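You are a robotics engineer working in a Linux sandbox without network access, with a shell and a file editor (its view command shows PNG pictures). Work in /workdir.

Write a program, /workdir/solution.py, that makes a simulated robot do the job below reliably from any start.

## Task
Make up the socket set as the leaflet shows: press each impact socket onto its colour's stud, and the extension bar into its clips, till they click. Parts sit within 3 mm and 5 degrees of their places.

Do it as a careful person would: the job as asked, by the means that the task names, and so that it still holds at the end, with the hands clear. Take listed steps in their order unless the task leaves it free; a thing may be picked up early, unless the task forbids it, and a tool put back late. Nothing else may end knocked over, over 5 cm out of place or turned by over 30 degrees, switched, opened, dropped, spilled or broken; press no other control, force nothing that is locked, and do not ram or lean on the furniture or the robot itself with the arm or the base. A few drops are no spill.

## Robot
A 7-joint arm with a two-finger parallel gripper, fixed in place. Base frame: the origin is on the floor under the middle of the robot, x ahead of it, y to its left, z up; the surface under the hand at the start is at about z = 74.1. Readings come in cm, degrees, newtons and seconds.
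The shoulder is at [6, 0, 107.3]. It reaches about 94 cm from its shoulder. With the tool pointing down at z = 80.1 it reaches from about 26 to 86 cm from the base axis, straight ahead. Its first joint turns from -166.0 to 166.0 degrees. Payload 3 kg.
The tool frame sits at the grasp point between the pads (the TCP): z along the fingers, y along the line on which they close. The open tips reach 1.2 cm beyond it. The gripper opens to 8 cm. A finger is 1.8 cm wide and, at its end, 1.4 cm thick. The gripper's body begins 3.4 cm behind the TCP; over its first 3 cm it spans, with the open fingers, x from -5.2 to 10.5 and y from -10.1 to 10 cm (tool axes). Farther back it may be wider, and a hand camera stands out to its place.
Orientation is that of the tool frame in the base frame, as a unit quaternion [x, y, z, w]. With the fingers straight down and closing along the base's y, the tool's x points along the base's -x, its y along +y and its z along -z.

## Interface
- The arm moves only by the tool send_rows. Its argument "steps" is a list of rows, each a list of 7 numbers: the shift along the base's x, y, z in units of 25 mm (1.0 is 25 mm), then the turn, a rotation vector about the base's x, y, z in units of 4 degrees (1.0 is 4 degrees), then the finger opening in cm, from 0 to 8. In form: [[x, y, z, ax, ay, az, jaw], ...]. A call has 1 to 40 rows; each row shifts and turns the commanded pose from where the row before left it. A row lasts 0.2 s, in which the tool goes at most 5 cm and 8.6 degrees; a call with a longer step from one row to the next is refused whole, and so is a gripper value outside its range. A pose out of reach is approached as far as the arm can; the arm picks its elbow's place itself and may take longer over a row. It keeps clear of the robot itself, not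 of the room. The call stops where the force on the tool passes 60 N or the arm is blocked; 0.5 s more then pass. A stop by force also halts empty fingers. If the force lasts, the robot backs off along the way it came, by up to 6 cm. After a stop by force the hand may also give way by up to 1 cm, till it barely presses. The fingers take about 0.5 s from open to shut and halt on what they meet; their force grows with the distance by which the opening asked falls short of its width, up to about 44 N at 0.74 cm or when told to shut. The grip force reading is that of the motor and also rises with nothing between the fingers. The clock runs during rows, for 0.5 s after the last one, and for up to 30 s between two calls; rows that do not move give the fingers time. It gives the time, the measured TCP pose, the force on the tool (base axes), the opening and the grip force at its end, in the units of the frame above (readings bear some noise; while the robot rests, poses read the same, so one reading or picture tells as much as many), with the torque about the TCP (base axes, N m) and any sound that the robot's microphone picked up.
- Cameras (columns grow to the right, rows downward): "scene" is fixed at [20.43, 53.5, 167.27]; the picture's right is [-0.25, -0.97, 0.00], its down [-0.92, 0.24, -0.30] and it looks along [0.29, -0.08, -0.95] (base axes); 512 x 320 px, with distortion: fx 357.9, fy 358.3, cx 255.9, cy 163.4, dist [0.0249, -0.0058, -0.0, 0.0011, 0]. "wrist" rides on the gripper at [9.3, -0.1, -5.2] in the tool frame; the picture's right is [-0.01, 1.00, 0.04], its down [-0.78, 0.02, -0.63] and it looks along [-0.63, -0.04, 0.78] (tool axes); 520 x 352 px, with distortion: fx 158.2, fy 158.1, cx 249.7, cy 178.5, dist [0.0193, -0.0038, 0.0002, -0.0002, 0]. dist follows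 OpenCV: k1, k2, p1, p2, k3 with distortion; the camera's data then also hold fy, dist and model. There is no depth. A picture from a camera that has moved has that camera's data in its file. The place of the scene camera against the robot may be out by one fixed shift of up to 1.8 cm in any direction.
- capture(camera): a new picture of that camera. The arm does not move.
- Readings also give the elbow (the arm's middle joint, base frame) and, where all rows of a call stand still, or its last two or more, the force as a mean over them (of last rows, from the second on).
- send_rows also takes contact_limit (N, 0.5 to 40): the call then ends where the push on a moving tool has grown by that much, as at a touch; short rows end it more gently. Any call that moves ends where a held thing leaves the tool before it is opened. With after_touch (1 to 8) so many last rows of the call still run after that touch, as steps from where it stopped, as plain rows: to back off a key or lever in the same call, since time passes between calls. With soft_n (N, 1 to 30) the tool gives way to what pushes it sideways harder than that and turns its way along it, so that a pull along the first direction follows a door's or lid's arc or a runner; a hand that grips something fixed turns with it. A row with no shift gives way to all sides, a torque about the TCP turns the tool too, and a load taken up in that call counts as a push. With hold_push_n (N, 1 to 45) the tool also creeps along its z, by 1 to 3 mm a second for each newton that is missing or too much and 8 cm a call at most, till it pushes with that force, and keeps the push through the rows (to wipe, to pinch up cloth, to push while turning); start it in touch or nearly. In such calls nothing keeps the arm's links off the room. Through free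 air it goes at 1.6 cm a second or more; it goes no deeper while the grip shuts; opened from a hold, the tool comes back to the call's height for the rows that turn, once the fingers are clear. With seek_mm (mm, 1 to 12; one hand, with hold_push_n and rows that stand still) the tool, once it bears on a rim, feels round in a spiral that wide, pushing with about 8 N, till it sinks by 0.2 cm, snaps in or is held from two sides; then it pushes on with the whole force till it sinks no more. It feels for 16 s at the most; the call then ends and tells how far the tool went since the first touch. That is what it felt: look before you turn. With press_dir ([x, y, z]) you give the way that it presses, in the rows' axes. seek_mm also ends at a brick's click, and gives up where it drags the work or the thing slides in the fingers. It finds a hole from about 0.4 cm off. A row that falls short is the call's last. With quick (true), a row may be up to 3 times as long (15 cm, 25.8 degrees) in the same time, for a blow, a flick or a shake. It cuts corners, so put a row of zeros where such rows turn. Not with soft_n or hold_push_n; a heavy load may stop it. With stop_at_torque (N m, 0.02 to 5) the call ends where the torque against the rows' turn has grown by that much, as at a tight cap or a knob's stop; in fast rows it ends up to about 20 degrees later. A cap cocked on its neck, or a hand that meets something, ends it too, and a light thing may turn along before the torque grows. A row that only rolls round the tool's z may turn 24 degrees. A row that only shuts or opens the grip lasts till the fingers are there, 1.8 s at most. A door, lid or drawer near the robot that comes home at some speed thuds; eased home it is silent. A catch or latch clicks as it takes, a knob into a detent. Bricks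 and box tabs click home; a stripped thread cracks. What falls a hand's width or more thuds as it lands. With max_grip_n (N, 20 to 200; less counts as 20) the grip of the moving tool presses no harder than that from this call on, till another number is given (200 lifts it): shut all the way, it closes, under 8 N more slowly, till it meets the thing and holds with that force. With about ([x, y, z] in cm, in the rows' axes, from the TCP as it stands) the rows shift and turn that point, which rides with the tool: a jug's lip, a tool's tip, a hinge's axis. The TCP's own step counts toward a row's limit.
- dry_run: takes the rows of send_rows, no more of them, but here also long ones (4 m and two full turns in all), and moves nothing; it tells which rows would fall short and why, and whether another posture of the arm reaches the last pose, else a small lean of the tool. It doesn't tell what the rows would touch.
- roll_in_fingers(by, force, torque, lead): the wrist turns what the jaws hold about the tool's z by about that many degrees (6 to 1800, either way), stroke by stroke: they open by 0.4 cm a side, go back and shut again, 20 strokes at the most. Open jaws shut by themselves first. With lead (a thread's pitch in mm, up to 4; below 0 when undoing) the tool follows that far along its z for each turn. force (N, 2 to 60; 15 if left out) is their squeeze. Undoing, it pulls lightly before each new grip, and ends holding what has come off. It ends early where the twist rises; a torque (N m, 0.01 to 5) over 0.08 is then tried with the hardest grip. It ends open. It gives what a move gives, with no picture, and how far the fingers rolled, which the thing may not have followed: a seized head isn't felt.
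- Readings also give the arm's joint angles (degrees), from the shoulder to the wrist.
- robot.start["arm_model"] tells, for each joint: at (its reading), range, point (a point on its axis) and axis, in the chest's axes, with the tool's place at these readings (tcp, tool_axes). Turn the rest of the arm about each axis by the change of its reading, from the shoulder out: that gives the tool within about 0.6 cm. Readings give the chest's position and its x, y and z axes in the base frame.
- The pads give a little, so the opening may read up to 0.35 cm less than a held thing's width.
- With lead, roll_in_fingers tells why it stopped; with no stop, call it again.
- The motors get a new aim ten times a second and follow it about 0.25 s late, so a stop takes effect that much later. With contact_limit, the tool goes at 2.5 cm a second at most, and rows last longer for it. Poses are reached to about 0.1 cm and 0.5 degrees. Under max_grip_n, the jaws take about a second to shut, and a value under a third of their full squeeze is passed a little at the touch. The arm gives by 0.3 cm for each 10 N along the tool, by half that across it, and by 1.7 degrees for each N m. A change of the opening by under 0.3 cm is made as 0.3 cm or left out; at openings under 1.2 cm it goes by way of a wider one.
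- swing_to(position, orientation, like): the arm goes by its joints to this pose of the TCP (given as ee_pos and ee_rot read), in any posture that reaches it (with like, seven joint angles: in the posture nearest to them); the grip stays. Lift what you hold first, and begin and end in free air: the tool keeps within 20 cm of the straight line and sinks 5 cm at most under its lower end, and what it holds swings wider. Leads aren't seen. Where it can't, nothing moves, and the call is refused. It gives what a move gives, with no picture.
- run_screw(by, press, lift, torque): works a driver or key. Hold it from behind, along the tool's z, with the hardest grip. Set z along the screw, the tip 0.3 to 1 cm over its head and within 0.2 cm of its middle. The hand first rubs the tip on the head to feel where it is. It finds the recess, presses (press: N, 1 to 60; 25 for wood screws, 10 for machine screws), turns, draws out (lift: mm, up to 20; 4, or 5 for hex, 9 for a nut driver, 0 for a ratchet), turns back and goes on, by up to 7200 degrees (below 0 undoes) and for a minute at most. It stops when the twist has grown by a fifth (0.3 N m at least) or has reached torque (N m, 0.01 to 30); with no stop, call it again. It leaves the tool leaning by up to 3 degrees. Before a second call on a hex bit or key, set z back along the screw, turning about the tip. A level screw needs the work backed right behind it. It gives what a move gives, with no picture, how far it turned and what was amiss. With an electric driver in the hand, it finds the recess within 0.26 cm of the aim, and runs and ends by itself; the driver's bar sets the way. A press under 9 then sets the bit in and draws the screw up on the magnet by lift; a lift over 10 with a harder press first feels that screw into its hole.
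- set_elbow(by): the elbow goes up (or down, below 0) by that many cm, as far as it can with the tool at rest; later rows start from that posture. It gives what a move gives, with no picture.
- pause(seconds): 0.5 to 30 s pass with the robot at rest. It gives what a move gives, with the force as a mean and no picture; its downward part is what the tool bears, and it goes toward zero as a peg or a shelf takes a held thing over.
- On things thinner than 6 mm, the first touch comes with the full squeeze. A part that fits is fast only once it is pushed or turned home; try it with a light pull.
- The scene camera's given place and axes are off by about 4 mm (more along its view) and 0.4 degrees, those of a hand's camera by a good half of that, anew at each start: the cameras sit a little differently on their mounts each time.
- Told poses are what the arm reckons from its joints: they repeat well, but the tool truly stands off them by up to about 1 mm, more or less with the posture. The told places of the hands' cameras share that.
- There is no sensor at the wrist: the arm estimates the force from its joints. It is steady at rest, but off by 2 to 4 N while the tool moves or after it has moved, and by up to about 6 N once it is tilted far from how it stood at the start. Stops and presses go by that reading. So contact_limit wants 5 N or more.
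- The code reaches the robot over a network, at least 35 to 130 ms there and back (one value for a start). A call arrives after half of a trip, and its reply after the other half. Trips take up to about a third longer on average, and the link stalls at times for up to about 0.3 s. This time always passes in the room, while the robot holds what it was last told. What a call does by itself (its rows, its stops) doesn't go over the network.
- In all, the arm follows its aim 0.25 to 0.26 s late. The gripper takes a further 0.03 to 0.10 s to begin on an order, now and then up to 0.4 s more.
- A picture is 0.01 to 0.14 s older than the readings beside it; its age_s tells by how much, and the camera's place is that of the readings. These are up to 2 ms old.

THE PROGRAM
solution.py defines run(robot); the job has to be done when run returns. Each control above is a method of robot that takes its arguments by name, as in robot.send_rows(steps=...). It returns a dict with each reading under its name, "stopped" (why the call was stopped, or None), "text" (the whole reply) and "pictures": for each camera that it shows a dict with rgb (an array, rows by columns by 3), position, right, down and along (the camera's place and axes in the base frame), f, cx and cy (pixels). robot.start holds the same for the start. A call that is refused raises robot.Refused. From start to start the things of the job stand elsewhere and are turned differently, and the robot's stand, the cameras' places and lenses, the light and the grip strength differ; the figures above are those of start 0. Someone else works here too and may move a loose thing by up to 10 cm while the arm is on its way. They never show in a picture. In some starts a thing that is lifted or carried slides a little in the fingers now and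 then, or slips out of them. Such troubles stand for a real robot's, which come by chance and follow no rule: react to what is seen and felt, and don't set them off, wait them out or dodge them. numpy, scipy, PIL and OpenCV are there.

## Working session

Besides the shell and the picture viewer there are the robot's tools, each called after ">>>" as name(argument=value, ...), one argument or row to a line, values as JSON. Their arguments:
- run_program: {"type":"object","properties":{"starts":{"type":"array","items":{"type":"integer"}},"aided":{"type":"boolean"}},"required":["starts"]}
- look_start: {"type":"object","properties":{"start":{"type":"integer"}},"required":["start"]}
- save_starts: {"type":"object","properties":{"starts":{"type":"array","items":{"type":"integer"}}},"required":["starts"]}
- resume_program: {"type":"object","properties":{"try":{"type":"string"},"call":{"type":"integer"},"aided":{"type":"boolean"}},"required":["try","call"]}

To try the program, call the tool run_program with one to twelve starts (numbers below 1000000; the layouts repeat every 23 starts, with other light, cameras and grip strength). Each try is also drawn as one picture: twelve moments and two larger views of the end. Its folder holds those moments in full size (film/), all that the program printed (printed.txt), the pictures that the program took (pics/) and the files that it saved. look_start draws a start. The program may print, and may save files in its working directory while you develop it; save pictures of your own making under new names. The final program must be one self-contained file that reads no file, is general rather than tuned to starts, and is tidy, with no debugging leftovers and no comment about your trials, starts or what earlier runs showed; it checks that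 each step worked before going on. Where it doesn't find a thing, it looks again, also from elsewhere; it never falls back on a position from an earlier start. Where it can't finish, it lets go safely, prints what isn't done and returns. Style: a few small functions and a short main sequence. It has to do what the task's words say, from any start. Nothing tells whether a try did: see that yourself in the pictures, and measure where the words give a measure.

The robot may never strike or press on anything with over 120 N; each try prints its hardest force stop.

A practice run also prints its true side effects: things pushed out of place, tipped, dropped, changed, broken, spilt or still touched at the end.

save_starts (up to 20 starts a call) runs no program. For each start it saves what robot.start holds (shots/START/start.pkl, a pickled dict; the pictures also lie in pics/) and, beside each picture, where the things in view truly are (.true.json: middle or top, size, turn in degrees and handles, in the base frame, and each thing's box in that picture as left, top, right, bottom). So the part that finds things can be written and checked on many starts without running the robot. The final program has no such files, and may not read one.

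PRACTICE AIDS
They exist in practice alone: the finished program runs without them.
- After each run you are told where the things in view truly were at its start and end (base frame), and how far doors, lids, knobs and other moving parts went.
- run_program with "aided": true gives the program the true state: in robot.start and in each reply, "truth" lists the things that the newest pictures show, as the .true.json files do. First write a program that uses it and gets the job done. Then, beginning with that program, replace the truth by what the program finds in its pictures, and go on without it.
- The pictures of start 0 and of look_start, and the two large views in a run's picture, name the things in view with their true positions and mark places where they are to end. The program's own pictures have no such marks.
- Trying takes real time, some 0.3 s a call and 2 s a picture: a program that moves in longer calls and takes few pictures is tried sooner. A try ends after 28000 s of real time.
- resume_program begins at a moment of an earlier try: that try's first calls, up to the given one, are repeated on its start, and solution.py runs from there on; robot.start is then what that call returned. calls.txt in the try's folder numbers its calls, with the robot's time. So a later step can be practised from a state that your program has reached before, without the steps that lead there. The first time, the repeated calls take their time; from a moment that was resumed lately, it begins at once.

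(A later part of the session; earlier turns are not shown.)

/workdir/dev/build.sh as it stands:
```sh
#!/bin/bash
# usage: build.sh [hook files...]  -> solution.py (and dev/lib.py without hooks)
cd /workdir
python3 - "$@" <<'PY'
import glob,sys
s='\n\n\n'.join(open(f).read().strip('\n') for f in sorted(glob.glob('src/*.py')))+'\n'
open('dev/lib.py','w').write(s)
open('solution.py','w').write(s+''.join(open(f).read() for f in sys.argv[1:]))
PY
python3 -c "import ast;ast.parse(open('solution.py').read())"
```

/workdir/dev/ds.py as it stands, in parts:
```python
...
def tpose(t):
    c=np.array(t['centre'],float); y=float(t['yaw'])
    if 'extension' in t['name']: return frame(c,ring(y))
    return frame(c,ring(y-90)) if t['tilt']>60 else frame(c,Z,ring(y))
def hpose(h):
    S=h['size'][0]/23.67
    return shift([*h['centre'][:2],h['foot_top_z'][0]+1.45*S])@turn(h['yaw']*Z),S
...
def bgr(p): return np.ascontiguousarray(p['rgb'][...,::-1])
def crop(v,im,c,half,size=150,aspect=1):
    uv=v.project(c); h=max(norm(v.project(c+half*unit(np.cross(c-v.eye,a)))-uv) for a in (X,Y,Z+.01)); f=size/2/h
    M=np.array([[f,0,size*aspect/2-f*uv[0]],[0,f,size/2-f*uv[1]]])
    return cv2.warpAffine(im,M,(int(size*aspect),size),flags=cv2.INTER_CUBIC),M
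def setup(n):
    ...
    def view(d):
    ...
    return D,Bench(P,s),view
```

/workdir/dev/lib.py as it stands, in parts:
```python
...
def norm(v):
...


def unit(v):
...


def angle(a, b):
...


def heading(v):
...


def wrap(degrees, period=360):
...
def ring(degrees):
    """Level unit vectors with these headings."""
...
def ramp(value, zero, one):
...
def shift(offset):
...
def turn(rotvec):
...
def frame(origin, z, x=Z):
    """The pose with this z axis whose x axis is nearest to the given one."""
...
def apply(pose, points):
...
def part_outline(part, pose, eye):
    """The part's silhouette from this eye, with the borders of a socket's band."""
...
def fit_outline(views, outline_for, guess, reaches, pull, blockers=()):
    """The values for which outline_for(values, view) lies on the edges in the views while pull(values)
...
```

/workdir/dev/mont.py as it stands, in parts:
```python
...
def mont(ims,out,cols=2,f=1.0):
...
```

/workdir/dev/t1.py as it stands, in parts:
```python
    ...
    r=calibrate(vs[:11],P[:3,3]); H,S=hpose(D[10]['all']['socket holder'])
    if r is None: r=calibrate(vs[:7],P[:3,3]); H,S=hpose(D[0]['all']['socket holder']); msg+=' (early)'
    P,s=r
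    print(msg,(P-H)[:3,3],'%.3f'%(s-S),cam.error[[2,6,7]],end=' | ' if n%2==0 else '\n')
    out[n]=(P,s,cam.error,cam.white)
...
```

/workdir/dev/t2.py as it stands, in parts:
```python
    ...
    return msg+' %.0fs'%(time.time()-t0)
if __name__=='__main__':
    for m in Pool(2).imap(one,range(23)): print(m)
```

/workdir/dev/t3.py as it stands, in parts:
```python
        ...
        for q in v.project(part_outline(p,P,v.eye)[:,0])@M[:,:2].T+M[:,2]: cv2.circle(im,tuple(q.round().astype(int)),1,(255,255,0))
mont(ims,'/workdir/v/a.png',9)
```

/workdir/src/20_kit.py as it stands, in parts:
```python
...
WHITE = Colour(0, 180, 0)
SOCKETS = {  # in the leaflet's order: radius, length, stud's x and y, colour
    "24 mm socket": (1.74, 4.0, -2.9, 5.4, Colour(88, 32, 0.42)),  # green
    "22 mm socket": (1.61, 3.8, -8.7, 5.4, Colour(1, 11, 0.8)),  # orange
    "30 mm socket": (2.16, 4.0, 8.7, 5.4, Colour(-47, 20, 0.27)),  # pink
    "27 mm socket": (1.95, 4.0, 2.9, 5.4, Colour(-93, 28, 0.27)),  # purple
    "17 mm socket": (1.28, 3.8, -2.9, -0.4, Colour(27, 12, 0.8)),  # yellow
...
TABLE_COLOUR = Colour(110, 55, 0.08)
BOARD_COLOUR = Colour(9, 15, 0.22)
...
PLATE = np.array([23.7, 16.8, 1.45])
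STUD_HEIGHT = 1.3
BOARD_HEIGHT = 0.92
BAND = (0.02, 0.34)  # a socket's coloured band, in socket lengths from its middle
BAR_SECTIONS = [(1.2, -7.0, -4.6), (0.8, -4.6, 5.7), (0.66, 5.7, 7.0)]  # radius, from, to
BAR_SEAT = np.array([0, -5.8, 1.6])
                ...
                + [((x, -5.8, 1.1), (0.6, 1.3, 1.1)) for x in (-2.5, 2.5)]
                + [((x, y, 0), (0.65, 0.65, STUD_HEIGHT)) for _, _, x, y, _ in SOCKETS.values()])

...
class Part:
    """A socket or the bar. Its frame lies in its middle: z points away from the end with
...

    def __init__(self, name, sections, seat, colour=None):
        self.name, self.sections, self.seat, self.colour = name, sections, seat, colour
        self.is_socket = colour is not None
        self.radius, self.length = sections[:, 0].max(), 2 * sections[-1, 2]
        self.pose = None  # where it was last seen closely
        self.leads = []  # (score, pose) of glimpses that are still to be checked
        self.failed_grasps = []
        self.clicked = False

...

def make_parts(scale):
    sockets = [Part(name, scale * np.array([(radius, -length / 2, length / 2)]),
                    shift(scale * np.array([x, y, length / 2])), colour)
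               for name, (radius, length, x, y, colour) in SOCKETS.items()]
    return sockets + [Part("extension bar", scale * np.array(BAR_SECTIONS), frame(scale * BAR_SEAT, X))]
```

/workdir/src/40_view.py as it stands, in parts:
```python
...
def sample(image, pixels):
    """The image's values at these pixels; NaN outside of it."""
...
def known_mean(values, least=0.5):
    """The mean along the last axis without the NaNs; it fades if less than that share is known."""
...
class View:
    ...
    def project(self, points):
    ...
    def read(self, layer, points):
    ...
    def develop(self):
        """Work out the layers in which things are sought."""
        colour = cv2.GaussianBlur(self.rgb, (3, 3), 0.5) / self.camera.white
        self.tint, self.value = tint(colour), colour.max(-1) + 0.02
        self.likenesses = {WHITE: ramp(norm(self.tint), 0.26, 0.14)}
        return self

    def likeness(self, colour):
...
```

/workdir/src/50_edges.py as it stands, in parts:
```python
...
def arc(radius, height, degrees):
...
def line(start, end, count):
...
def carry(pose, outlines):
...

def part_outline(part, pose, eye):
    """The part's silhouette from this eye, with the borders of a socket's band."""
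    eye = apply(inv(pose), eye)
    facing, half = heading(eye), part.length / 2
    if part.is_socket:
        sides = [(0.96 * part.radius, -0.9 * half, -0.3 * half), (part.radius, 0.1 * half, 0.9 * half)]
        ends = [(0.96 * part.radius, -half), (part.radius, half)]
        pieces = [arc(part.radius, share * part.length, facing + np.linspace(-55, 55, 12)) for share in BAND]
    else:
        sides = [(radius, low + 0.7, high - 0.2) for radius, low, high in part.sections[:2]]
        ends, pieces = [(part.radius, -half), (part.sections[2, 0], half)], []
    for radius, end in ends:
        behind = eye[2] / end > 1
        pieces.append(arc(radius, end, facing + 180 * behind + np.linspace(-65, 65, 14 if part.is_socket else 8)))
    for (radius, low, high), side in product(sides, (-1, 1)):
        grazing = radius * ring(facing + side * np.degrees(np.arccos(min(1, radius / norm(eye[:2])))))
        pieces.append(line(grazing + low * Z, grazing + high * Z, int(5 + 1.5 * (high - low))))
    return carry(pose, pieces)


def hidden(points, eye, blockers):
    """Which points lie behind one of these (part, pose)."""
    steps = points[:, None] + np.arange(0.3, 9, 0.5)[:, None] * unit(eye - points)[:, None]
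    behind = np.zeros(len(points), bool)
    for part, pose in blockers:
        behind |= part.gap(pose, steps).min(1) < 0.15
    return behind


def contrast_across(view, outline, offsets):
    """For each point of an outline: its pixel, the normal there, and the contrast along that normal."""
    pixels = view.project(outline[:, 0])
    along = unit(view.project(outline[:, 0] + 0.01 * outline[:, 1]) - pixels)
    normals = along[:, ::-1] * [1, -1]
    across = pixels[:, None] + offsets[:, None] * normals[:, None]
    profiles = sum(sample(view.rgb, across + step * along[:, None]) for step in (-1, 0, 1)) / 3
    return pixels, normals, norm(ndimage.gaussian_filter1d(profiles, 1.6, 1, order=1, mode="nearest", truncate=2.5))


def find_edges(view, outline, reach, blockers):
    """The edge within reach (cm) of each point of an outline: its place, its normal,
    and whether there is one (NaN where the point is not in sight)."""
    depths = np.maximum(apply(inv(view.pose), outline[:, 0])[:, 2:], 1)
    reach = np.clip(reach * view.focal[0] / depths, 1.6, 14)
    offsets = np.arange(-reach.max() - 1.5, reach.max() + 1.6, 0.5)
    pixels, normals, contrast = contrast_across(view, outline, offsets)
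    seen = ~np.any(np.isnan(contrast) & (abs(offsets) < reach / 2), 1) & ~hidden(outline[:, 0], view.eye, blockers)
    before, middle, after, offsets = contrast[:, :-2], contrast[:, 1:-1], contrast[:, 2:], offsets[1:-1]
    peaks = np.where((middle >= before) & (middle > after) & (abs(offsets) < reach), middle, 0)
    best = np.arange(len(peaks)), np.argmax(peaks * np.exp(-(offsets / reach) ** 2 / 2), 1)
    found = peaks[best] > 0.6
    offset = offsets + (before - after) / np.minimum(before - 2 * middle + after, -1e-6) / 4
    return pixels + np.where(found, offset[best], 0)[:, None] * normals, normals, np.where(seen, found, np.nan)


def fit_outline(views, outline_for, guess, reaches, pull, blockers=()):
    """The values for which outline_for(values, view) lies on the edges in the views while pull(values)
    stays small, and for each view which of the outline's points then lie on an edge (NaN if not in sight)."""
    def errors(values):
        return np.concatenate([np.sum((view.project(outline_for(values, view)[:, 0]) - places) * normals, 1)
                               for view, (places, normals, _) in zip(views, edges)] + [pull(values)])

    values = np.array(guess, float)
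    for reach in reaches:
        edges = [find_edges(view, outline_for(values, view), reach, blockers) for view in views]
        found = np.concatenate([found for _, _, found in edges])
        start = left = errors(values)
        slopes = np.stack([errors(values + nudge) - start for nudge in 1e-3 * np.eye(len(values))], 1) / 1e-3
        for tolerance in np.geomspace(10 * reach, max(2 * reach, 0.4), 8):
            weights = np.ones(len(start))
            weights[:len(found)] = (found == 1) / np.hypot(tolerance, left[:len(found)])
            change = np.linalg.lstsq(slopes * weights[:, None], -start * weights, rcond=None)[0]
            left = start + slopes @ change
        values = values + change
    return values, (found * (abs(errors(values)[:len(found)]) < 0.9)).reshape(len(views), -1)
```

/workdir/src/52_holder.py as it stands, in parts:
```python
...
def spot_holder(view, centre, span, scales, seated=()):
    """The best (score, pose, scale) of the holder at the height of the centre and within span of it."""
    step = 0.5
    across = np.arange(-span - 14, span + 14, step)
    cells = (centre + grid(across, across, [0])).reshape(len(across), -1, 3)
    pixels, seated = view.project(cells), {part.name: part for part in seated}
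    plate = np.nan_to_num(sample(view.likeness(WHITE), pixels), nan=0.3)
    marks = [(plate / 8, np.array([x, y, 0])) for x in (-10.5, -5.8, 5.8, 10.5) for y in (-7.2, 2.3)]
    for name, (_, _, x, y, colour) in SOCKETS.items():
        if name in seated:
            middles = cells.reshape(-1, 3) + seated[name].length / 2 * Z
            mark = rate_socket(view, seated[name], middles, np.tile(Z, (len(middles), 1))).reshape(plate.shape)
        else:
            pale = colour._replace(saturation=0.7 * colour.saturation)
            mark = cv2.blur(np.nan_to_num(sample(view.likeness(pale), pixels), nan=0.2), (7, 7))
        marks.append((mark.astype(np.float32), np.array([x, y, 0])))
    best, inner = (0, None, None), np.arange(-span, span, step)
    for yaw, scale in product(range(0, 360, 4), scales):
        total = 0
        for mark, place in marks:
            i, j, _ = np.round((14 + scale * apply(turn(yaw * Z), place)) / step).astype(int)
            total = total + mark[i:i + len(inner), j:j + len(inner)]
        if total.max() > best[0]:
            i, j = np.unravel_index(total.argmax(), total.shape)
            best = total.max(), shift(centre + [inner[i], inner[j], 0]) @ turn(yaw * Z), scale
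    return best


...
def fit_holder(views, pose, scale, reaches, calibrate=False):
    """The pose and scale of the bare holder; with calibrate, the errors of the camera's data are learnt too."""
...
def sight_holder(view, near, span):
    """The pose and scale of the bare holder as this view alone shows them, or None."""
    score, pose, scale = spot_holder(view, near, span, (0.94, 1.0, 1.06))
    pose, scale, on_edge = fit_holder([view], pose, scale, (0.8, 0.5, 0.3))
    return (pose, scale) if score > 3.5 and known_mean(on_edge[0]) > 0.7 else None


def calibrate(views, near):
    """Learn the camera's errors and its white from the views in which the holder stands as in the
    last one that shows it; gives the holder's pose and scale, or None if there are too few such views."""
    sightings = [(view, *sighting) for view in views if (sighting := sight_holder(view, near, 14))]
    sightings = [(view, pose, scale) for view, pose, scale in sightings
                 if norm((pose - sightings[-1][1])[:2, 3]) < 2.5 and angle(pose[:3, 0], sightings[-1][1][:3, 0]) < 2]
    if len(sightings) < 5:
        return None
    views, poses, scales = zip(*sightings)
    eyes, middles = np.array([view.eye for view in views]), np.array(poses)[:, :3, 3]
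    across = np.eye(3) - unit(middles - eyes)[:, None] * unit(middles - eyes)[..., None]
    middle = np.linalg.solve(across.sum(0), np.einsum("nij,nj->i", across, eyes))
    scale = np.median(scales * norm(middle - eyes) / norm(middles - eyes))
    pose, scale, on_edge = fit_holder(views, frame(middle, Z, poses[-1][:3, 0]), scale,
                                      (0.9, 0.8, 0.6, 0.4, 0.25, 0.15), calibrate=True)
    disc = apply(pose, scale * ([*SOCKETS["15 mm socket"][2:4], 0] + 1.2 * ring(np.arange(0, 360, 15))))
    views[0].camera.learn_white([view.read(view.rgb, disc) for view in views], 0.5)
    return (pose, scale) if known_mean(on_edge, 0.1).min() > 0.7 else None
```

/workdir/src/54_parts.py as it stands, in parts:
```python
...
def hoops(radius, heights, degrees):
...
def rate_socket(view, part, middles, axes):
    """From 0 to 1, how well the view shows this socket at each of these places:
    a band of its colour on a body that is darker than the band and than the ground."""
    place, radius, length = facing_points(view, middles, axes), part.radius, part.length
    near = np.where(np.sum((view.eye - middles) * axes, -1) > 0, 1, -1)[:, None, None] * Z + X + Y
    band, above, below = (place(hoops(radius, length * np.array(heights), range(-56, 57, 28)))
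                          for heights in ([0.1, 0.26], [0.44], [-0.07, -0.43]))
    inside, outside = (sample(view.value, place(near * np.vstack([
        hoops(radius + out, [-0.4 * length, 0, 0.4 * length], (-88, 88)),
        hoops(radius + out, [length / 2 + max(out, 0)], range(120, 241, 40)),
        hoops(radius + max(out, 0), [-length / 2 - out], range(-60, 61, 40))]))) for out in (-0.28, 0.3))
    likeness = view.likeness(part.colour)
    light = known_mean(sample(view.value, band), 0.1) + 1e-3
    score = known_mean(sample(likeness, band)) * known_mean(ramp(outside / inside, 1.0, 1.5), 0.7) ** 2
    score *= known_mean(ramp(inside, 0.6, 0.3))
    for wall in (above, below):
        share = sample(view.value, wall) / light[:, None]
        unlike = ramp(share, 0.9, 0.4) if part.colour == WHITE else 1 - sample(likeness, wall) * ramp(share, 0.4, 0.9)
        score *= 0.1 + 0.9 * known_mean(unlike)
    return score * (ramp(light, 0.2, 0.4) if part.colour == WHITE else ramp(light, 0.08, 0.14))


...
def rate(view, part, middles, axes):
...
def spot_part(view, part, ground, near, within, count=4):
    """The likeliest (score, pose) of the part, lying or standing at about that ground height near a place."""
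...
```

```bash
cd /workdir
python3 - <<'EOF'
s=open('/workdir/src/52_holder.py').read()
s=s.replace("""                                      (0.9, 0.8, 0.6, 0.4, 0.25, 0.15), calibrate=True)
""","""                                      (0.9, 0.8, 0.6, 0.4, 0.25), calibrate=True)
    views = [view for view, share in zip(views, known_mean(on_edge, 0.1)) if share > 0.75]
    if len(views) < 6 or sum(norm(view.eye - middle) < 26 for view in views) < 3:
        return None
    pose, scale, _ = fit_holder(views, pose, scale, (0.25, 0.15), calibrate=True)
""").replace("    return (pose, scale) if known_mean(on_edge, 0.1).min() > 0.7 else None\n","    return pose, scale\n")
open('/workdir/src/52_holder.py','w').write(s)
s=open('/workdir/dev/t1.py').read()
s=s.replace("D[:14]","D[:30]").replace("if r is None: r=calibrate(vs[:7],P[:3,3]); H,S=hpose(D[0]['all']['socket holder']); msg+=' (early)'","if r is None: H,S=hpose(D[29]['all']['socket holder']); r=calibrate(vs,H[:3,3]); msg+=' (late)'").replace("    print(msg,","    if n in (7,15,20,22): print(msg,")
open('/workdir/dev/t1.py','w').write(s)
EOF
cat >> src/54_parts.py <<'EOF'


def fit_part(views, part, pose, reaches, spread, blockers=()):
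    """The pose, near this one, at which the part's outline lies on the edges, and the share of it that does in
    each view. The spread tells how far it may be off: along the base's x, y and z, and in lean and swing."""
    level = frame(pose[:3, 3], pose[:3, 2])

    def placed(values):
        return shift(values[:3]) @ level @ turn([values[4], values[3], 0]) @ inv(level) @ pose

    values, on_edge = fit_outline(views, lambda values, view: part_outline(part, placed(values), view.eye),
                                  np.zeros(5), reaches, lambda values: values / spread, blockers)
    return placed(values), known_mean(on_edge)
EOF
dev/build.sh; cd dev; python3 t1.py; cat > t5.py <<'EOF'
from ds import *
from multiprocessing import Pool
def one(n):
    D,b,view=setup(n); R=[]
    for p in b.parts:
        prev=None
        for d in D:
            if d['tag'] in('look '+p.name,'pre '+p.name):
                v=view(d); t=d['all'][p.name]; T=tpose(t); L=spot_part(v,p,b.table+(0.45 if p.is_socket else 1),T[:3,3],14,3); C=[]
                for s,P in L:
                    P,e=fit_part([v],p,P,(0.5,0.35,0.25,0.15),[1,1,1,20,20]); s2=rate(v,p,P[None,:3,3],P[None,:3,2])[0]; C.append((s2*e[0]**2,s,s2,e[0],P))
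                if not C: R.append((n,d['tag'],0,0,0,np.ones(3)*9,99,t['tilt'],T,0,np.ones(3)*9)); continue
                C.sort(key=lambda c:-c[0]); q,s,s2,e,P=C[0]; false=max([0]+[c[0] for c in C if norm((c[4]-T)[:3,3])>3])
                P2=fit_part([prev[0],v],p,P,(0.5,0.35,0.25,0.15),[1,1,1,20,20])[0] if prev and norm((prev[1]-T)[:3,3])<.1 else T*np.nan
                R.append((n,d['tag'],s,s2,e,(P-T)[:3,3],angle(P[:3,2],T[:3,2]),t['tilt'],P,false,(P2-T)[:3,3])); prev=v,T
    return R
if __name__=='__main__':
    R=sum(Pool(2).map(one,range(23)),[]); pickle.dump(R,open('fits.pkl','wb'))
    for k in ('24','22','30','27','17','15','21','19','ex'):
        for tag in('look ','pre '):
            r=[x for x in R if x[1].startswith(tag+k)]
            print(tag+k,'rate',np.percentile([x[3] for x in r],(0,10,50)),'edge',np.percentile([x[4] for x in r],(0,10,50)),'dz',np.percentile([x[5][2] for x in r],(10,50,90)),'dxy',np.percentile([norm(x[5][:2]) for x in r],(50,90)),'ang',np.percentile([x[6] for x in r],(50,90)),'false %.2f'%max(x[9] for x in r),np.nanpercentile([norm(x[10]) for x in r],(50,90)) if tag=='pre ' else '')
    ims=[]
    for x in R:
        if norm(x[5])>0.9 or x[6]>12 or x[3]*x[4]**2<0.12:
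            D,b,view=setup(x[0]); d=[d for d in D if d['tag']==x[1]][0]; v=view(d); p=[p for p in b.parts if p.name in x[1]][0]
            im,M=crop(v,bgr(d['pic']),tpose(d['all'][p.name])[:3,3],p.length/2+1.8,220)
            for q in v.project(part_outline(p,x[8],v.eye)[:,0])@M[:,:2].T+M[:,2]: cv2.circle(im,tuple(q.round().astype(int)),1,(255,255,0))
            cv2.putText(im,'%d %s r%.2f e%.2f'%(x[0],x[1][:7],x[3],x[4]),(3,15),0,.5,(0,255,255)); cv2.putText(im,'%.1f %.0f t%d'%(norm(x[5]),x[6],x[7]),(3,210),0,.5,(0,255,255)); ims.append(im)
    print(len(ims)); mont(ims[:40],'/workdir/v/a.png',8)
EOF
OMP_NUM_THREADS=1 python3 t5.py
```

```text
 7 scene 7.0 0.9 (late) [ 0.12 -0.02 -0.05] 0.002 [0.51 1.21 1.34]
15 scene 6.7 1.8 [-0.04  0.02 -0.06] 0.002 [-0.02  0.2   1.01]
20 scene 7.1 2.2 (late) [ 0.01 -0.03 -0.12] 0.003 [ 0.16  0.24 -0.11] | look 24 rate [0.12 0.21 0.44] edge [0.55 0.64 0.78] dz [-1.47 -0.36  0.05] dxy [0.27 0.9 ] ang [  6.74 167.32] false 0.00 
pre 24 rate [0.   0.03 0.32] edge [0.   0.46 0.76] dz [-0.54 -0.08  0.96] dxy [0.19 5.72] ang [  9.19 166.15] false 0.00 [0.3  6.39]
look 22 rate [0.23 0.26 0.51] edge [0.45 0.78 0.9 ] dz [-0.46 -0.12 -0.03] dxy [0.1  0.48] ang [1.73 7.99] false 0.13 
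pre 22 rate [0.   0.07 0.57] edge [0.   0.55 0.83] dz [-0.88 -0.1  -0.02] dxy [0.1  1.65] ang [ 1.82 97.66] false 0.17 [0.18 2.21]
look 30 rate [0.   0.16 0.43] edge [0.   0.75 0.85] dz [-0.89 -0.06  0.36] dxy [0.12 0.56] ang [ 2.29 18.82] false 0.03 
pre 30 rate [0.   0.06 0.46] edge [0.   0.14 0.86] dz [-0.5  -0.06  7.2 ] dxy [ 0.11 10.3 ] ang [ 1.12 83.09] false 0.03 [ 0.19 12.76]
look 27 rate [0.13 0.23 0.44] edge [0.72 0.84 0.91] dz [-0.21 -0.04  0.03] dxy [0.11 0.32] ang [0.69 9.06] false 0.00 
pre 27 rate [0.02 0.33 0.54] edge [0.47 0.76 0.9 ] dz [-0.77 -0.02  0.05] dxy [0.12 0.38] ang [0.91 2.94] false 0.04 [0.13 0.65]
look 17 rate [0.19 0.27 0.56] edge [0.88 0.9  0.92] dz [-0.23 -0.1   0.02] dxy [0.1  0.19] ang [1.45 3.09] false 0.03 
pre 17 rate [0.12 0.29 0.56] edge [0.73 0.82 0.9 ] dz [-0.11 -0.03  0.04] dxy [0.07 0.22] ang [1.66 2.85] false 0.06 [0.09 0.2 ]
look 15 rate [0.01 0.11 0.42] edge [0.5  0.68 0.91] dz [-0.35 -0.09  0.14] dxy [0.1 1.3] ang [ 1.66 11.05] false 0.05 
pre 15 rate [0.01 0.1  0.45] edge [0.59 0.73 0.91] dz [-0.38 -0.06  0.06] dxy [0.07 0.51] ang [ 1.03 13.21] false 0.04 [0.11 1.04]
look 21 rate [0.35 0.4  0.58] edge [0.83 0.87 0.94] dz [-0.33 -0.14  0.01] dxy [0.1  0.27] ang [1.73 2.32] false 0.00 
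pre 21 rate [0.   0.05 0.46] edge [0.   0.16 0.9 ] dz [-0.15 -0.01  7.28] dxy [ 0.09 10.32] ang [ 1.76 99.  ] false 0.00 [ 0.09 12.63]
look 19 rate [0.06 0.33 0.52] edge [0.58 0.84 0.92] dz [-0.25 -0.05  0.11] dxy [0.09 0.34] ang [1.24 2.9 ] false 0.03 
pre 19 rate [0.   0.22 0.38] edge [0.  0.7 0.9] dz [-0.13  0.02  0.45] dxy [0.07 0.58] ang [ 1.53 89.39] false 0.03 [0.1  0.97]
look ex rate [0.07 0.32 0.49] edge [0.52 0.7  0.88] dz [-1.78 -0.23 -0.03] dxy [0.33 0.98] ang [ 4.15 18.7 ] false 0.10 
pre ex rate [0.36 0.36 0.53] edge [0.58 0.7  0.83] dz [-0.37 -0.03  0.26] dxy [0.46 1.06] ang [  2.39 175.23] false 0.14 [0.47 1.43]
83Traceback (most recent call last):
  File "/workdir/dev/t1.py", line 12, in <module>
    P,s=r
    ^^^
TypeError: cannot unpack non-iterable NoneType object
```

View /workdir/v/a.png

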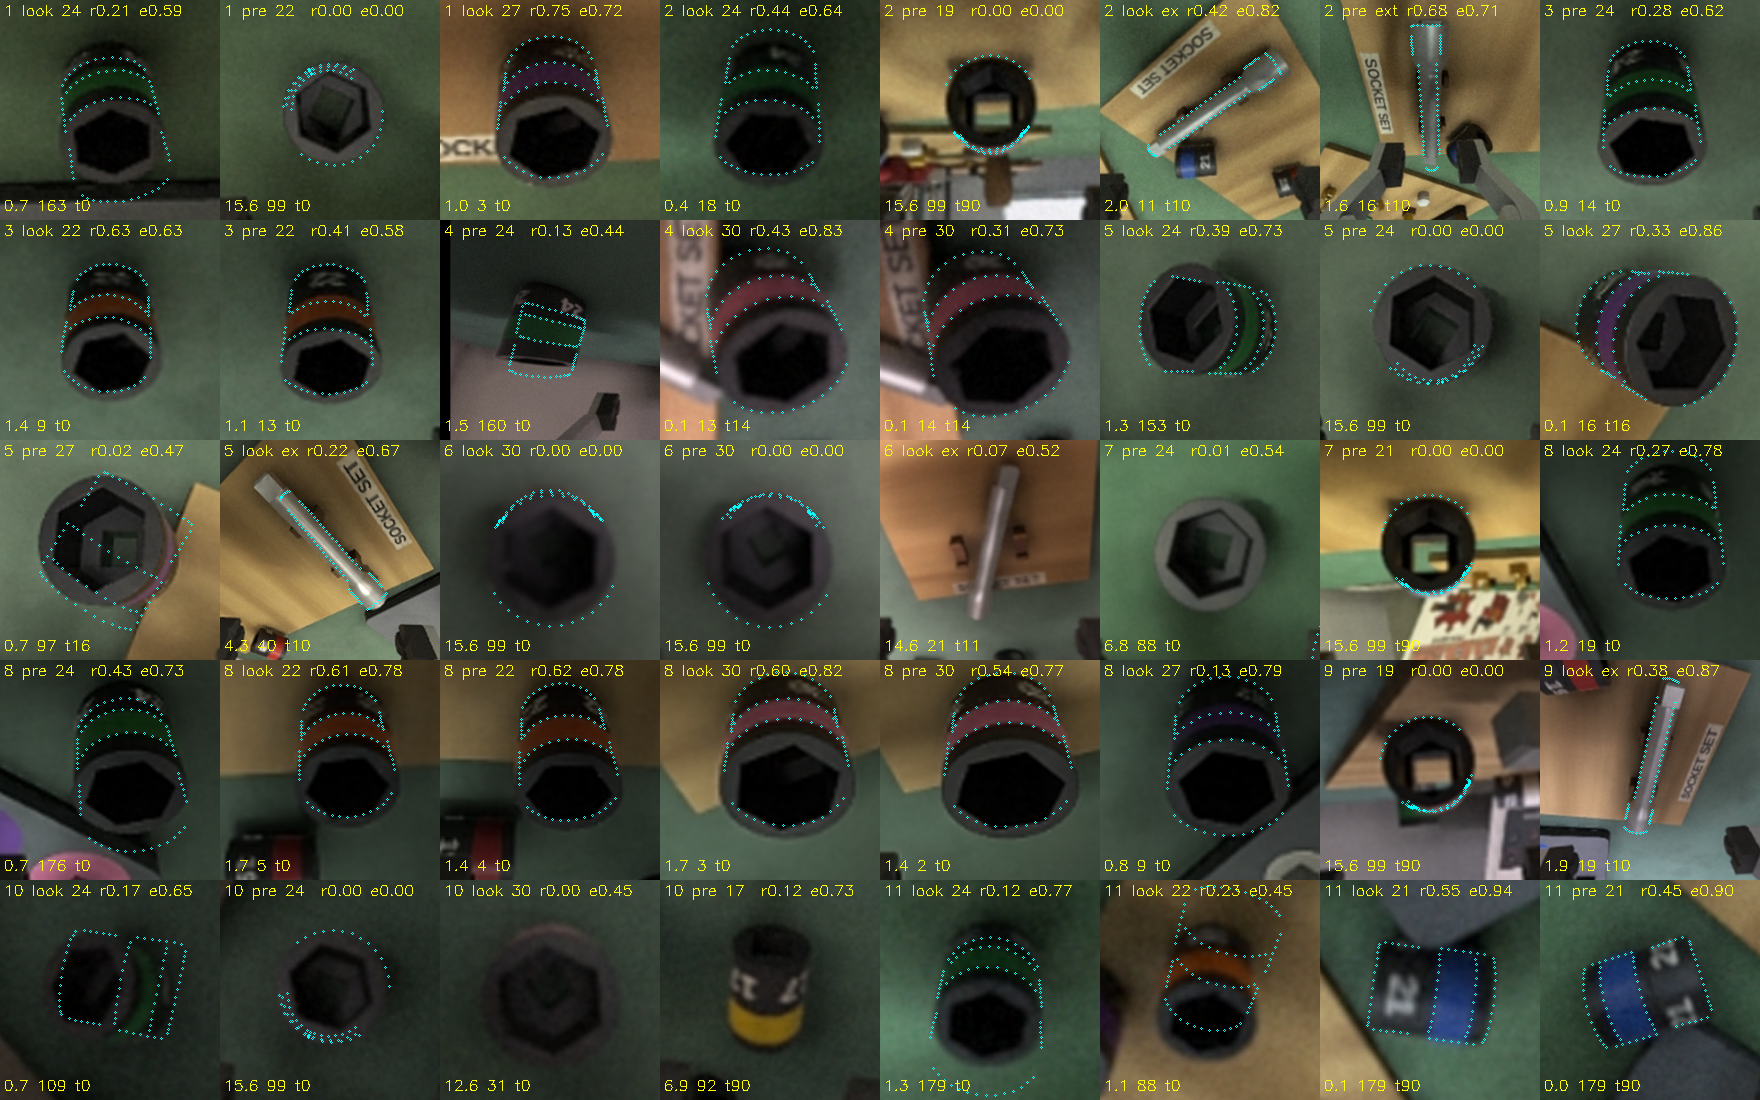

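```bash
cd /workdir && python3 - <<'EOF'
s=open('/workdir/src/20_kit.py').read()
s=s.replace("SOCKETS = {  # in the leaflet's order: radius, length, stud's x and y, colour","SOCKETS = {  # by size in mm, in the leaflet's order: radius, length, stud's x and y, colour")
import re
s=re.sub(r'"(\d\d) mm socket":',r'\1:',s)
s=s.replace("STUD_HEIGHT = 1.3\n","STUD_HEIGHT = 1.3\nSQUARE = 0.65  # half the width of a stud, and of a square hole\n").replace("(0.65, 0.65, STUD_HEIGHT)","(SQUARE, SQUARE, STUD_HEIGHT)")
s=s.replace("def __init__(self, name, sections, seat, colour=None):\n        self.name, self.sections, self.seat, self.colour = name, sections, seat, colour\n","def __init__(self, name, sections, ends, seat, colour=None):\n        self.name, self.sections, self.seat, self.colour = name, sections, seat, colour\n        self.ends = ends  # the polygon on each end: number of flats, and half the width across them\n")
s=s[:s.index("def make_parts")]+'''def make_parts(scale):
    square = (4, scale * SQUARE)
    sockets = [Part(f"{size} mm socket", scale * np.array([(radius, -length / 2, length / 2)]),
                    (square, (6, scale * size / 20)), shift(scale * np.array([x, y, length / 2])), colour)
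               for size, (radius, length, x, y, colour) in SOCKETS.items()]
    bar = Part("extension bar", scale * np.array(BAR_SECTIONS), (square, square), frame(scale * BAR_SEAT, X))
    return sockets + [bar]
'''
open('/workdir/src/20_kit.py','w').write(s)
s=open('/workdir/src/52_holder.py').read()
s=s.replace('SOCKETS["15 mm socket"]','SOCKETS[15]').replace("{part.name: part for part in seated}","{part.colour: part for part in seated}").replace("for name, (_, _, x, y, colour) in SOCKETS.items():","for _, _, x, y, colour in SOCKETS.values():").replace("if name in seated","if colour in seated").replace("seated[name]","seated[colour]")
open('/workdir/src/52_holder.py','w').write(s)

s=open('/workdir/src/50_edges.py').read()
a=s.index("def part_outline"); b=s.index("def hidden")
s=s[:a]+'''def polygon(flats, half_width, height):
    corners = half_width / np.cos(np.pi / flats) * ring((np.arange(flats + 1) + 0.5) * 360 / flats) + height * Z
    return np.concatenate([line(0.8 * a + 0.2 * b, 0.2 * a + 0.8 * b, 4) for a, b in zip(corners, corners[1:])])


def part_outline(part, eye, rolled):
    """The edges that the part shows to this eye, all in its own frame. Unless it is known
    how the part is rolled, a circle stands in for the polygon on its end."""
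    facing, half = heading(eye), part.length / 2
    if part.is_socket:
        sides = [(0.96 * part.radius, -0.9 * half, -0.3 * half), (part.radius, 0.1 * half, 0.9 * half)]
        ends = [(0.96 * part.radius, -half), (part.radius, half)]
        pieces = [arc(part.radius, share * part.length, facing + np.linspace(-55, 55, 12)) for share in BAND]
    else:
        sides = [(radius, low + 0.7, high - 0.2) for radius, low, high in part.sections[:2]]
        ends, pieces = [(part.radius, -half), (part.sections[2, 0], half)], []
    for (radius, low, high), side in product(sides, (-1, 1)):
        grazing = radius * ring(facing + side * np.degrees(np.arccos(min(1, radius / norm(eye[:2])))))
        pieces.append(line(grazing + low * Z, grazing + high * Z, int(5 + 1.5 * (high - low))))
    end_on = norm(eye[:2]) - part.radius < 0.12 * abs(eye[2])
    pieces = [] if end_on else pieces
    for (radius, end), (flats, half_width) in zip(ends, part.ends):
        openness = unit(eye - end * Z)[2] * np.sign(end)
        if openness > 0.3:
            around = np.arange(0, 360, 15)
            pieces += [arc(radius, end, around)] * int(radius > 1.2 * half_width)
            pieces.append(polygon(flats, half_width, end) if rolled else arc(1.07 * half_width, end, around))
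        elif not end_on:
            pieces.append(arc(radius, end, facing + 180 * (openness > 0) + np.linspace(-65, 65, 12)))
    return np.concatenate(pieces)


'''+s[b:]
s=s.replace('''def contrast_across(view, outline, offsets):
    """For each point of an outline: its pixel, the normal there, and the contrast along that normal."""''','''def contrast_across(view, outline, offsets, lightness):
    """For each point of an outline: its pixel, the normal there, and the contrast along that normal,
    in which a change of mere lightness counts by the given share."""''')
s=s.replace('''    return pixels, normals, norm(ndimage.gaussian_filter1d(profiles, 1.6, 1, order=1, mode="nearest", truncate=2.5))
''','''    change = ndimage.gaussian_filter1d(profiles / view.camera.white, 1.6, 1, order=1, mode="nearest", truncate=2.5)
    return pixels, normals, norm(change - (1 - lightness) * change.mean(-1, keepdims=True))
''')
s=s.replace("def find_edges(view, outline, reach, blockers):","def find_edges(view, outline, reach, blockers=(), lightness=0.4):").replace("contrast_across(view, outline, offsets)\n","contrast_across(view, outline, offsets, lightness)\n").replace("peaks[best] > 0.6","peaks[best] > 0.003")
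s=s.replace("pull, blockers=()):","pull, **options):").replace("reach, blockers) for view in views]","reach, **options) for view in views]")
s=s.replace("""    return values, (found * (abs(errors(values)[:len(found)]) < 0.9)).reshape(len(views), -1)
""","""    on_edge = np.split(found * (abs(errors(values)[:len(found)]) < 0.9), np.cumsum([len(edge[2]) for edge in edges]))
    return values, np.array([known_mean(points, 0.25) for points in on_edge[:-1]])
""").replace("and for each view which of the outline's points then lie on an edge (NaN if not in sight).","and for each view the share of the outline in sight that then lies on an edge.")
open('/workdir/src/50_edges.py','w').write(s)
s=open('/workdir/src/52_holder.py').read().replace("known_mean(on_edge[0])","on_edge[0]").replace("known_mean(on_edge, 0.1)","on_edge").replace("matches","on_edge")
open('/workdir/src/52_holder.py','w').write(s)

s=open('/workdir/src/54_parts.py').read()
a=s.index("    inside, outside = (sample"); b=s.index("    for wall in (above, below)")
s=s[:a]+'''    inside, outside = (place(near * np.vstack([
        hoops(radius + out, [-0.4 * length, 0, 0.4 * length], (-88, 88)),
        hoops(radius + out, [length / 2 + max(out, 0)], range(100, 261, 40)),
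        hoops(radius + max(out, 0), [-length / 2 - out], range(-60, 61, 40))])) for out in (-0.22, 0.3))
    likeness = view.likeness(part.colour)
    light = known_mean(sample(view.value, band), 0.1) + 1e-3
    stands_out = np.maximum(ramp(sample(view.value, outside) / sample(view.value, inside), 1.0, 1.5),
                            ramp(sample(view.ground, outside) - sample(view.ground, inside), 0, 0.7))
    score = known_mean(sample(likeness, band)) * known_mean(stands_out, 0.7) ** 2
    score *= known_mean(ramp(sample(view.value, inside), 0.6, 0.3)) * np.where(axes[:, 2] < -0.5, 0.6, 1)
    end = place(near * np.vstack([hoops(share * radius, [length / 2], range(0, 360, 60)) for share in (0.5, 0.85)]))
    score *= known_mean(1 - sample(view.ground, end) * ramp(sample(view.value, end), 0.1, 0.2), 0.2)
'''+s[b:]
s=s[:s.index("def fit_part")]+'''def fit_part(views, part, pose, reaches, spread, blockers=(), rolled=False):
    """The pose, near this one, at which the part's outline lies on the edges, and the share of it that does in
    each view. The spread tells how far it may be off: along the base's x, y and z, and in swing, lean and roll."""
    level = frame(pose[:3, 3], pose[:3, 2])
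    shapes = {view: part_outline(part, apply(inv(pose), view.eye), rolled) for view in views}

    def placed(values):
        return shift(values[:3]) @ level @ turn(values[3:]) @ inv(level) @ pose

    values, on_edge = fit_outline(views, lambda values, view: carry(placed(values), [shapes[view]]), np.zeros(6),
                                  reaches, lambda values: values / spread, blockers=blockers,
                                  lightness=0.4 if part.is_socket else 0.12)
    return placed(values), on_edge


def find_roll(views, part, pose):
    """The pose, rolled round the part's axis as the polygons on its ends and the numbers on a socket show.
    A number is printed at each corner of the square hole."""
    rolls, around = np.arange(0, 180, 2), np.arange(0, 360, 2)
    merit = np.zeros(len(rolls))
    for view in views:
        eye = apply(inv(pose), view.eye)
        for end, shape in zip((-part.length / 2, part.length / 2), part.ends):
            openness = unit(eye - end * Z)[2] * np.sign(end)
            if openness > 0.2:
                outlines = np.concatenate([carry(pose @ turn(roll * Z), [polygon(*shape, end)]) for roll in rolls])
                contrast = contrast_across(view, outlines, np.arange(-2, 2.1, 0.5), 1)[2][:, 4]
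                strength = known_mean(np.sqrt(contrast).reshape(len(rolls), -1))
                merit += openness * (strength - strength.mean()) / (strength.mean() + 0.02)
        if part.is_socket:
            wall = hoops(0.96 * part.radius, part.length * np.linspace(-0.37, -0.14, 8), around)
            ink = np.log(view.read(view.value, apply(pose, wall)).reshape(8, -1).max(0))
            weight = np.isfinite(ink) * ramp(np.sum(unit(eye - wall[:len(around)]) * ring(around), 1), 0.25, 0.8)
            numbers = ramp(abs(wrap(around - rolls[:, None] - 45, 90)) * np.radians(part.radius) / part.ends[0][1], 1.15, 0.85)
            shading = np.c_[np.ones(len(around)), ring(around)[:, :2]] * weight[:, None]
            flatten = (np.eye(len(around)) - shading @ np.linalg.pinv(shading)) * weight
            merit += weight.max() * unit(numbers @ flatten.T) @ unit(flatten @ np.nan_to_num(ink))
    return pose @ turn(rolls[merit.argmax()] * Z)
'''
open('/workdir/src/54_parts.py','w').write(s)
s=open('/workdir/src/40_view.py').read()
s=s.replace("0.26, 0.14)}\n","0.26, 0.14)}\n        self.ground = np.maximum(self.likeness(TABLE_COLOUR), self.likeness(BOARD_COLOUR))\n")
open('/workdir/src/40_view.py','w').write(s)
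s=open('/workdir/dev/t1.py').read().replace("D[:30]","D").replace("D[29]","D[-1]").replace("    P,s=r\n","    P,s=r or hpose(D[-1]['all']['socket holder']); msg+='' if r else 'FAILED'\n")
open('/workdir/dev/t1.py','w').write(s)
s=open('/workdir/dev/t5.py').read().replace("[1,1,1,20,20]","[1,1,.15,20,3,20] if abs(P[2,2])<.7 else [1,1,.15,3,3,20]").replace("                if not C:","                if min(angle(T[:3,2],v.eye-T[:3,3]),angle(-T[:3,2],v.eye-T[:3,3]))<22: continue\n                if not C:").replace("x[6]>12","(x[6]>10 and not (x[6]>175 and x[7]>80) and abs(x[6]-min(x[7],abs(90-x[7])))>4)")
open('/workdir/dev/t5.py','w').write(s)
EOF
dev/build.sh; cd dev; python3 t1.py; echo; OMP_NUM_THREADS=1 python3 t5.py
```

```text
 7 scene 7.0 0.9 (late) [ 0.12 -0.02 -0.04] 0.002 [0.5  1.26 1.43]
15 scene 6.7 1.8 [-0.04  0.02 -0.04] 0.002 [-0.01  0.13  0.67]
20 scene 7.1 2.2 (late) [-0.    0.   -0.08] 0.002 [ 0.12  0.2  -0.01] | 22 scene 7.3 0.6 (late) [-0.    0.03  0.01] 0.003 [ 0.71  0.46 -0.23] | 
look 24 rate [0.24 0.37 0.51] edge [0.55 0.65 0.87] dz [-0.1   0.03  0.21] dxy [0.15 0.3 ] ang [ 0.82 10.44] false 0.00 
pre 24 rate [0.05 0.51 0.7 ] edge [0.38 0.74 0.84] dz [-0.11  0.03  0.11] dxy [0.1  0.19] ang [0.95 1.89] false 0.00 [0.12 0.23]
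look 22 rate [0.28 0.31 0.51] edge [0.77 0.8  0.87] dz [-0.26 -0.13  0.  ] dxy [0.08 0.18] ang [1.91 3.19] false 0.01 
pre 22 rate [0.34 0.44 0.63] edge [0.77 0.78 0.86] dz [-0.18 -0.11 -0.02] dxy [0.06 0.13] ang [1.4  2.52] false 0.01 [0.14 0.23]
look 30 rate [0.29 0.5  0.66] edge [0.73 0.76 0.83] dz [-0.16 -0.02  0.08] dxy [0.12 0.2 ] ang [1.32 7.97] false 0.00 
pre 30 rate [0.14 0.47 0.74] edge [0.34 0.69 0.79] dz [-0.13 -0.04  0.03] dxy [0.11 0.15] ang [0.84 3.1 ] false 0.00 [0.13 0.19]
look 27 rate [0.39 0.43 0.55] edge [0.8  0.85 0.9 ] dz [-0.18 -0.07  0.05] dxy [0.07 0.2 ] ang [1.21 1.97] false 0.00 
pre 27 rate [0.4  0.52 0.61] edge [0.74 0.77 0.86] dz [-0.14 -0.04  0.02] dxy [0.08 0.18] ang [0.81 1.31] false 0.01 [0.1  0.22]
look 17 rate [0.01 0.17 0.4 ] edge [0.42 0.76 0.88] dz [-0.22 -0.05  0.09] dxy [0.12 0.24] ang [1.47 3.09] false 0.00 
pre 17 rate [0.05 0.17 0.53] edge [0.75 0.78 0.88] dz [-0.19 -0.04  0.03] dxy [0.08 0.15] ang [0.93 1.96] false 0.03 [0.09 0.13]
look 15 rate [0.1  0.22 0.64] edge [0.32 0.65 0.83] dz [-0.33 -0.08  0.08] dxy [0.12 0.38] ang [1.59 7.12] false 0.03 
pre 15 rate [0.02 0.18 0.58] edge [0.58 0.61 0.89] dz [-0.15 -0.03  0.06] dxy [0.07 0.26] ang [1.31 2.43] false 0.04 [0.09 0.18]
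look 21 rate [0.03 0.13 0.47] edge [0.55 0.67 0.87] dz [-0.34 -0.09  0.04] dxy [0.14 0.81] ang [  1.61 167.71] false 0.00 
pre 21 rate [0.11 0.18 0.55] edge [0.45 0.6  0.8 ] dz [-0.24 -0.08  0.06] dxy [0.1  1.33] ang [  1.43 155.17] false 0.00 [0.09 1.3 ]
look 19 rate [0.23 0.3  0.7 ] edge [0.62 0.75 0.92] dz [-0.22 -0.04  0.1 ] dxy [0.1  0.18] ang [1.2  2.14] false 0.00 
pre 19 rate [0.14 0.28 0.65] edge [0.55 0.66 0.87] dz [-0.11 -0.    0.09] dxy [0.07 0.15] ang [1.1  1.74] false 0.00 [0.09 0.18]
look ex rate [0.06 0.34 0.51] edge [0.56 0.85 0.93] dz [-0.27 -0.11  0.15] dxy [0.12 0.3 ] ang [1.04 3.64] false 0.07 
pre ex rate [0.18 0.35 0.37] edge [0.43 0.52 0.78] dz [-0.38 -0.18  0.08] dxy [0.11 1.08] ang [  1.2  176.82] false 0.08 [0.1  0.86]Traceback (most recent call last):
  File "/workdir/dev/t5.py", line 29, in <module>
    for q in v.project(part_outline(p,x[8],v.eye)[:,0])@M[:,:2].T+M[:,2]: cv2.circle(im,tuple(q.round().astype(int)),1,(255,255,0))
                       ~~~~~~~~~~~~^^^^^^^^^^^^^^
  File "/workdir/dev/lib.py", line 433, in part_outline
    pieces = [arc(part.radius, share * part.length, facing + np.linspace(-55, 55, 12)) for share in BAND]
                                                    ~~~~~~~^~~~~~~~~~~~~~~~~~~~~~~~~~
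ValueError: operands could not be broadcast together with shapes (4,) (12,) 
```

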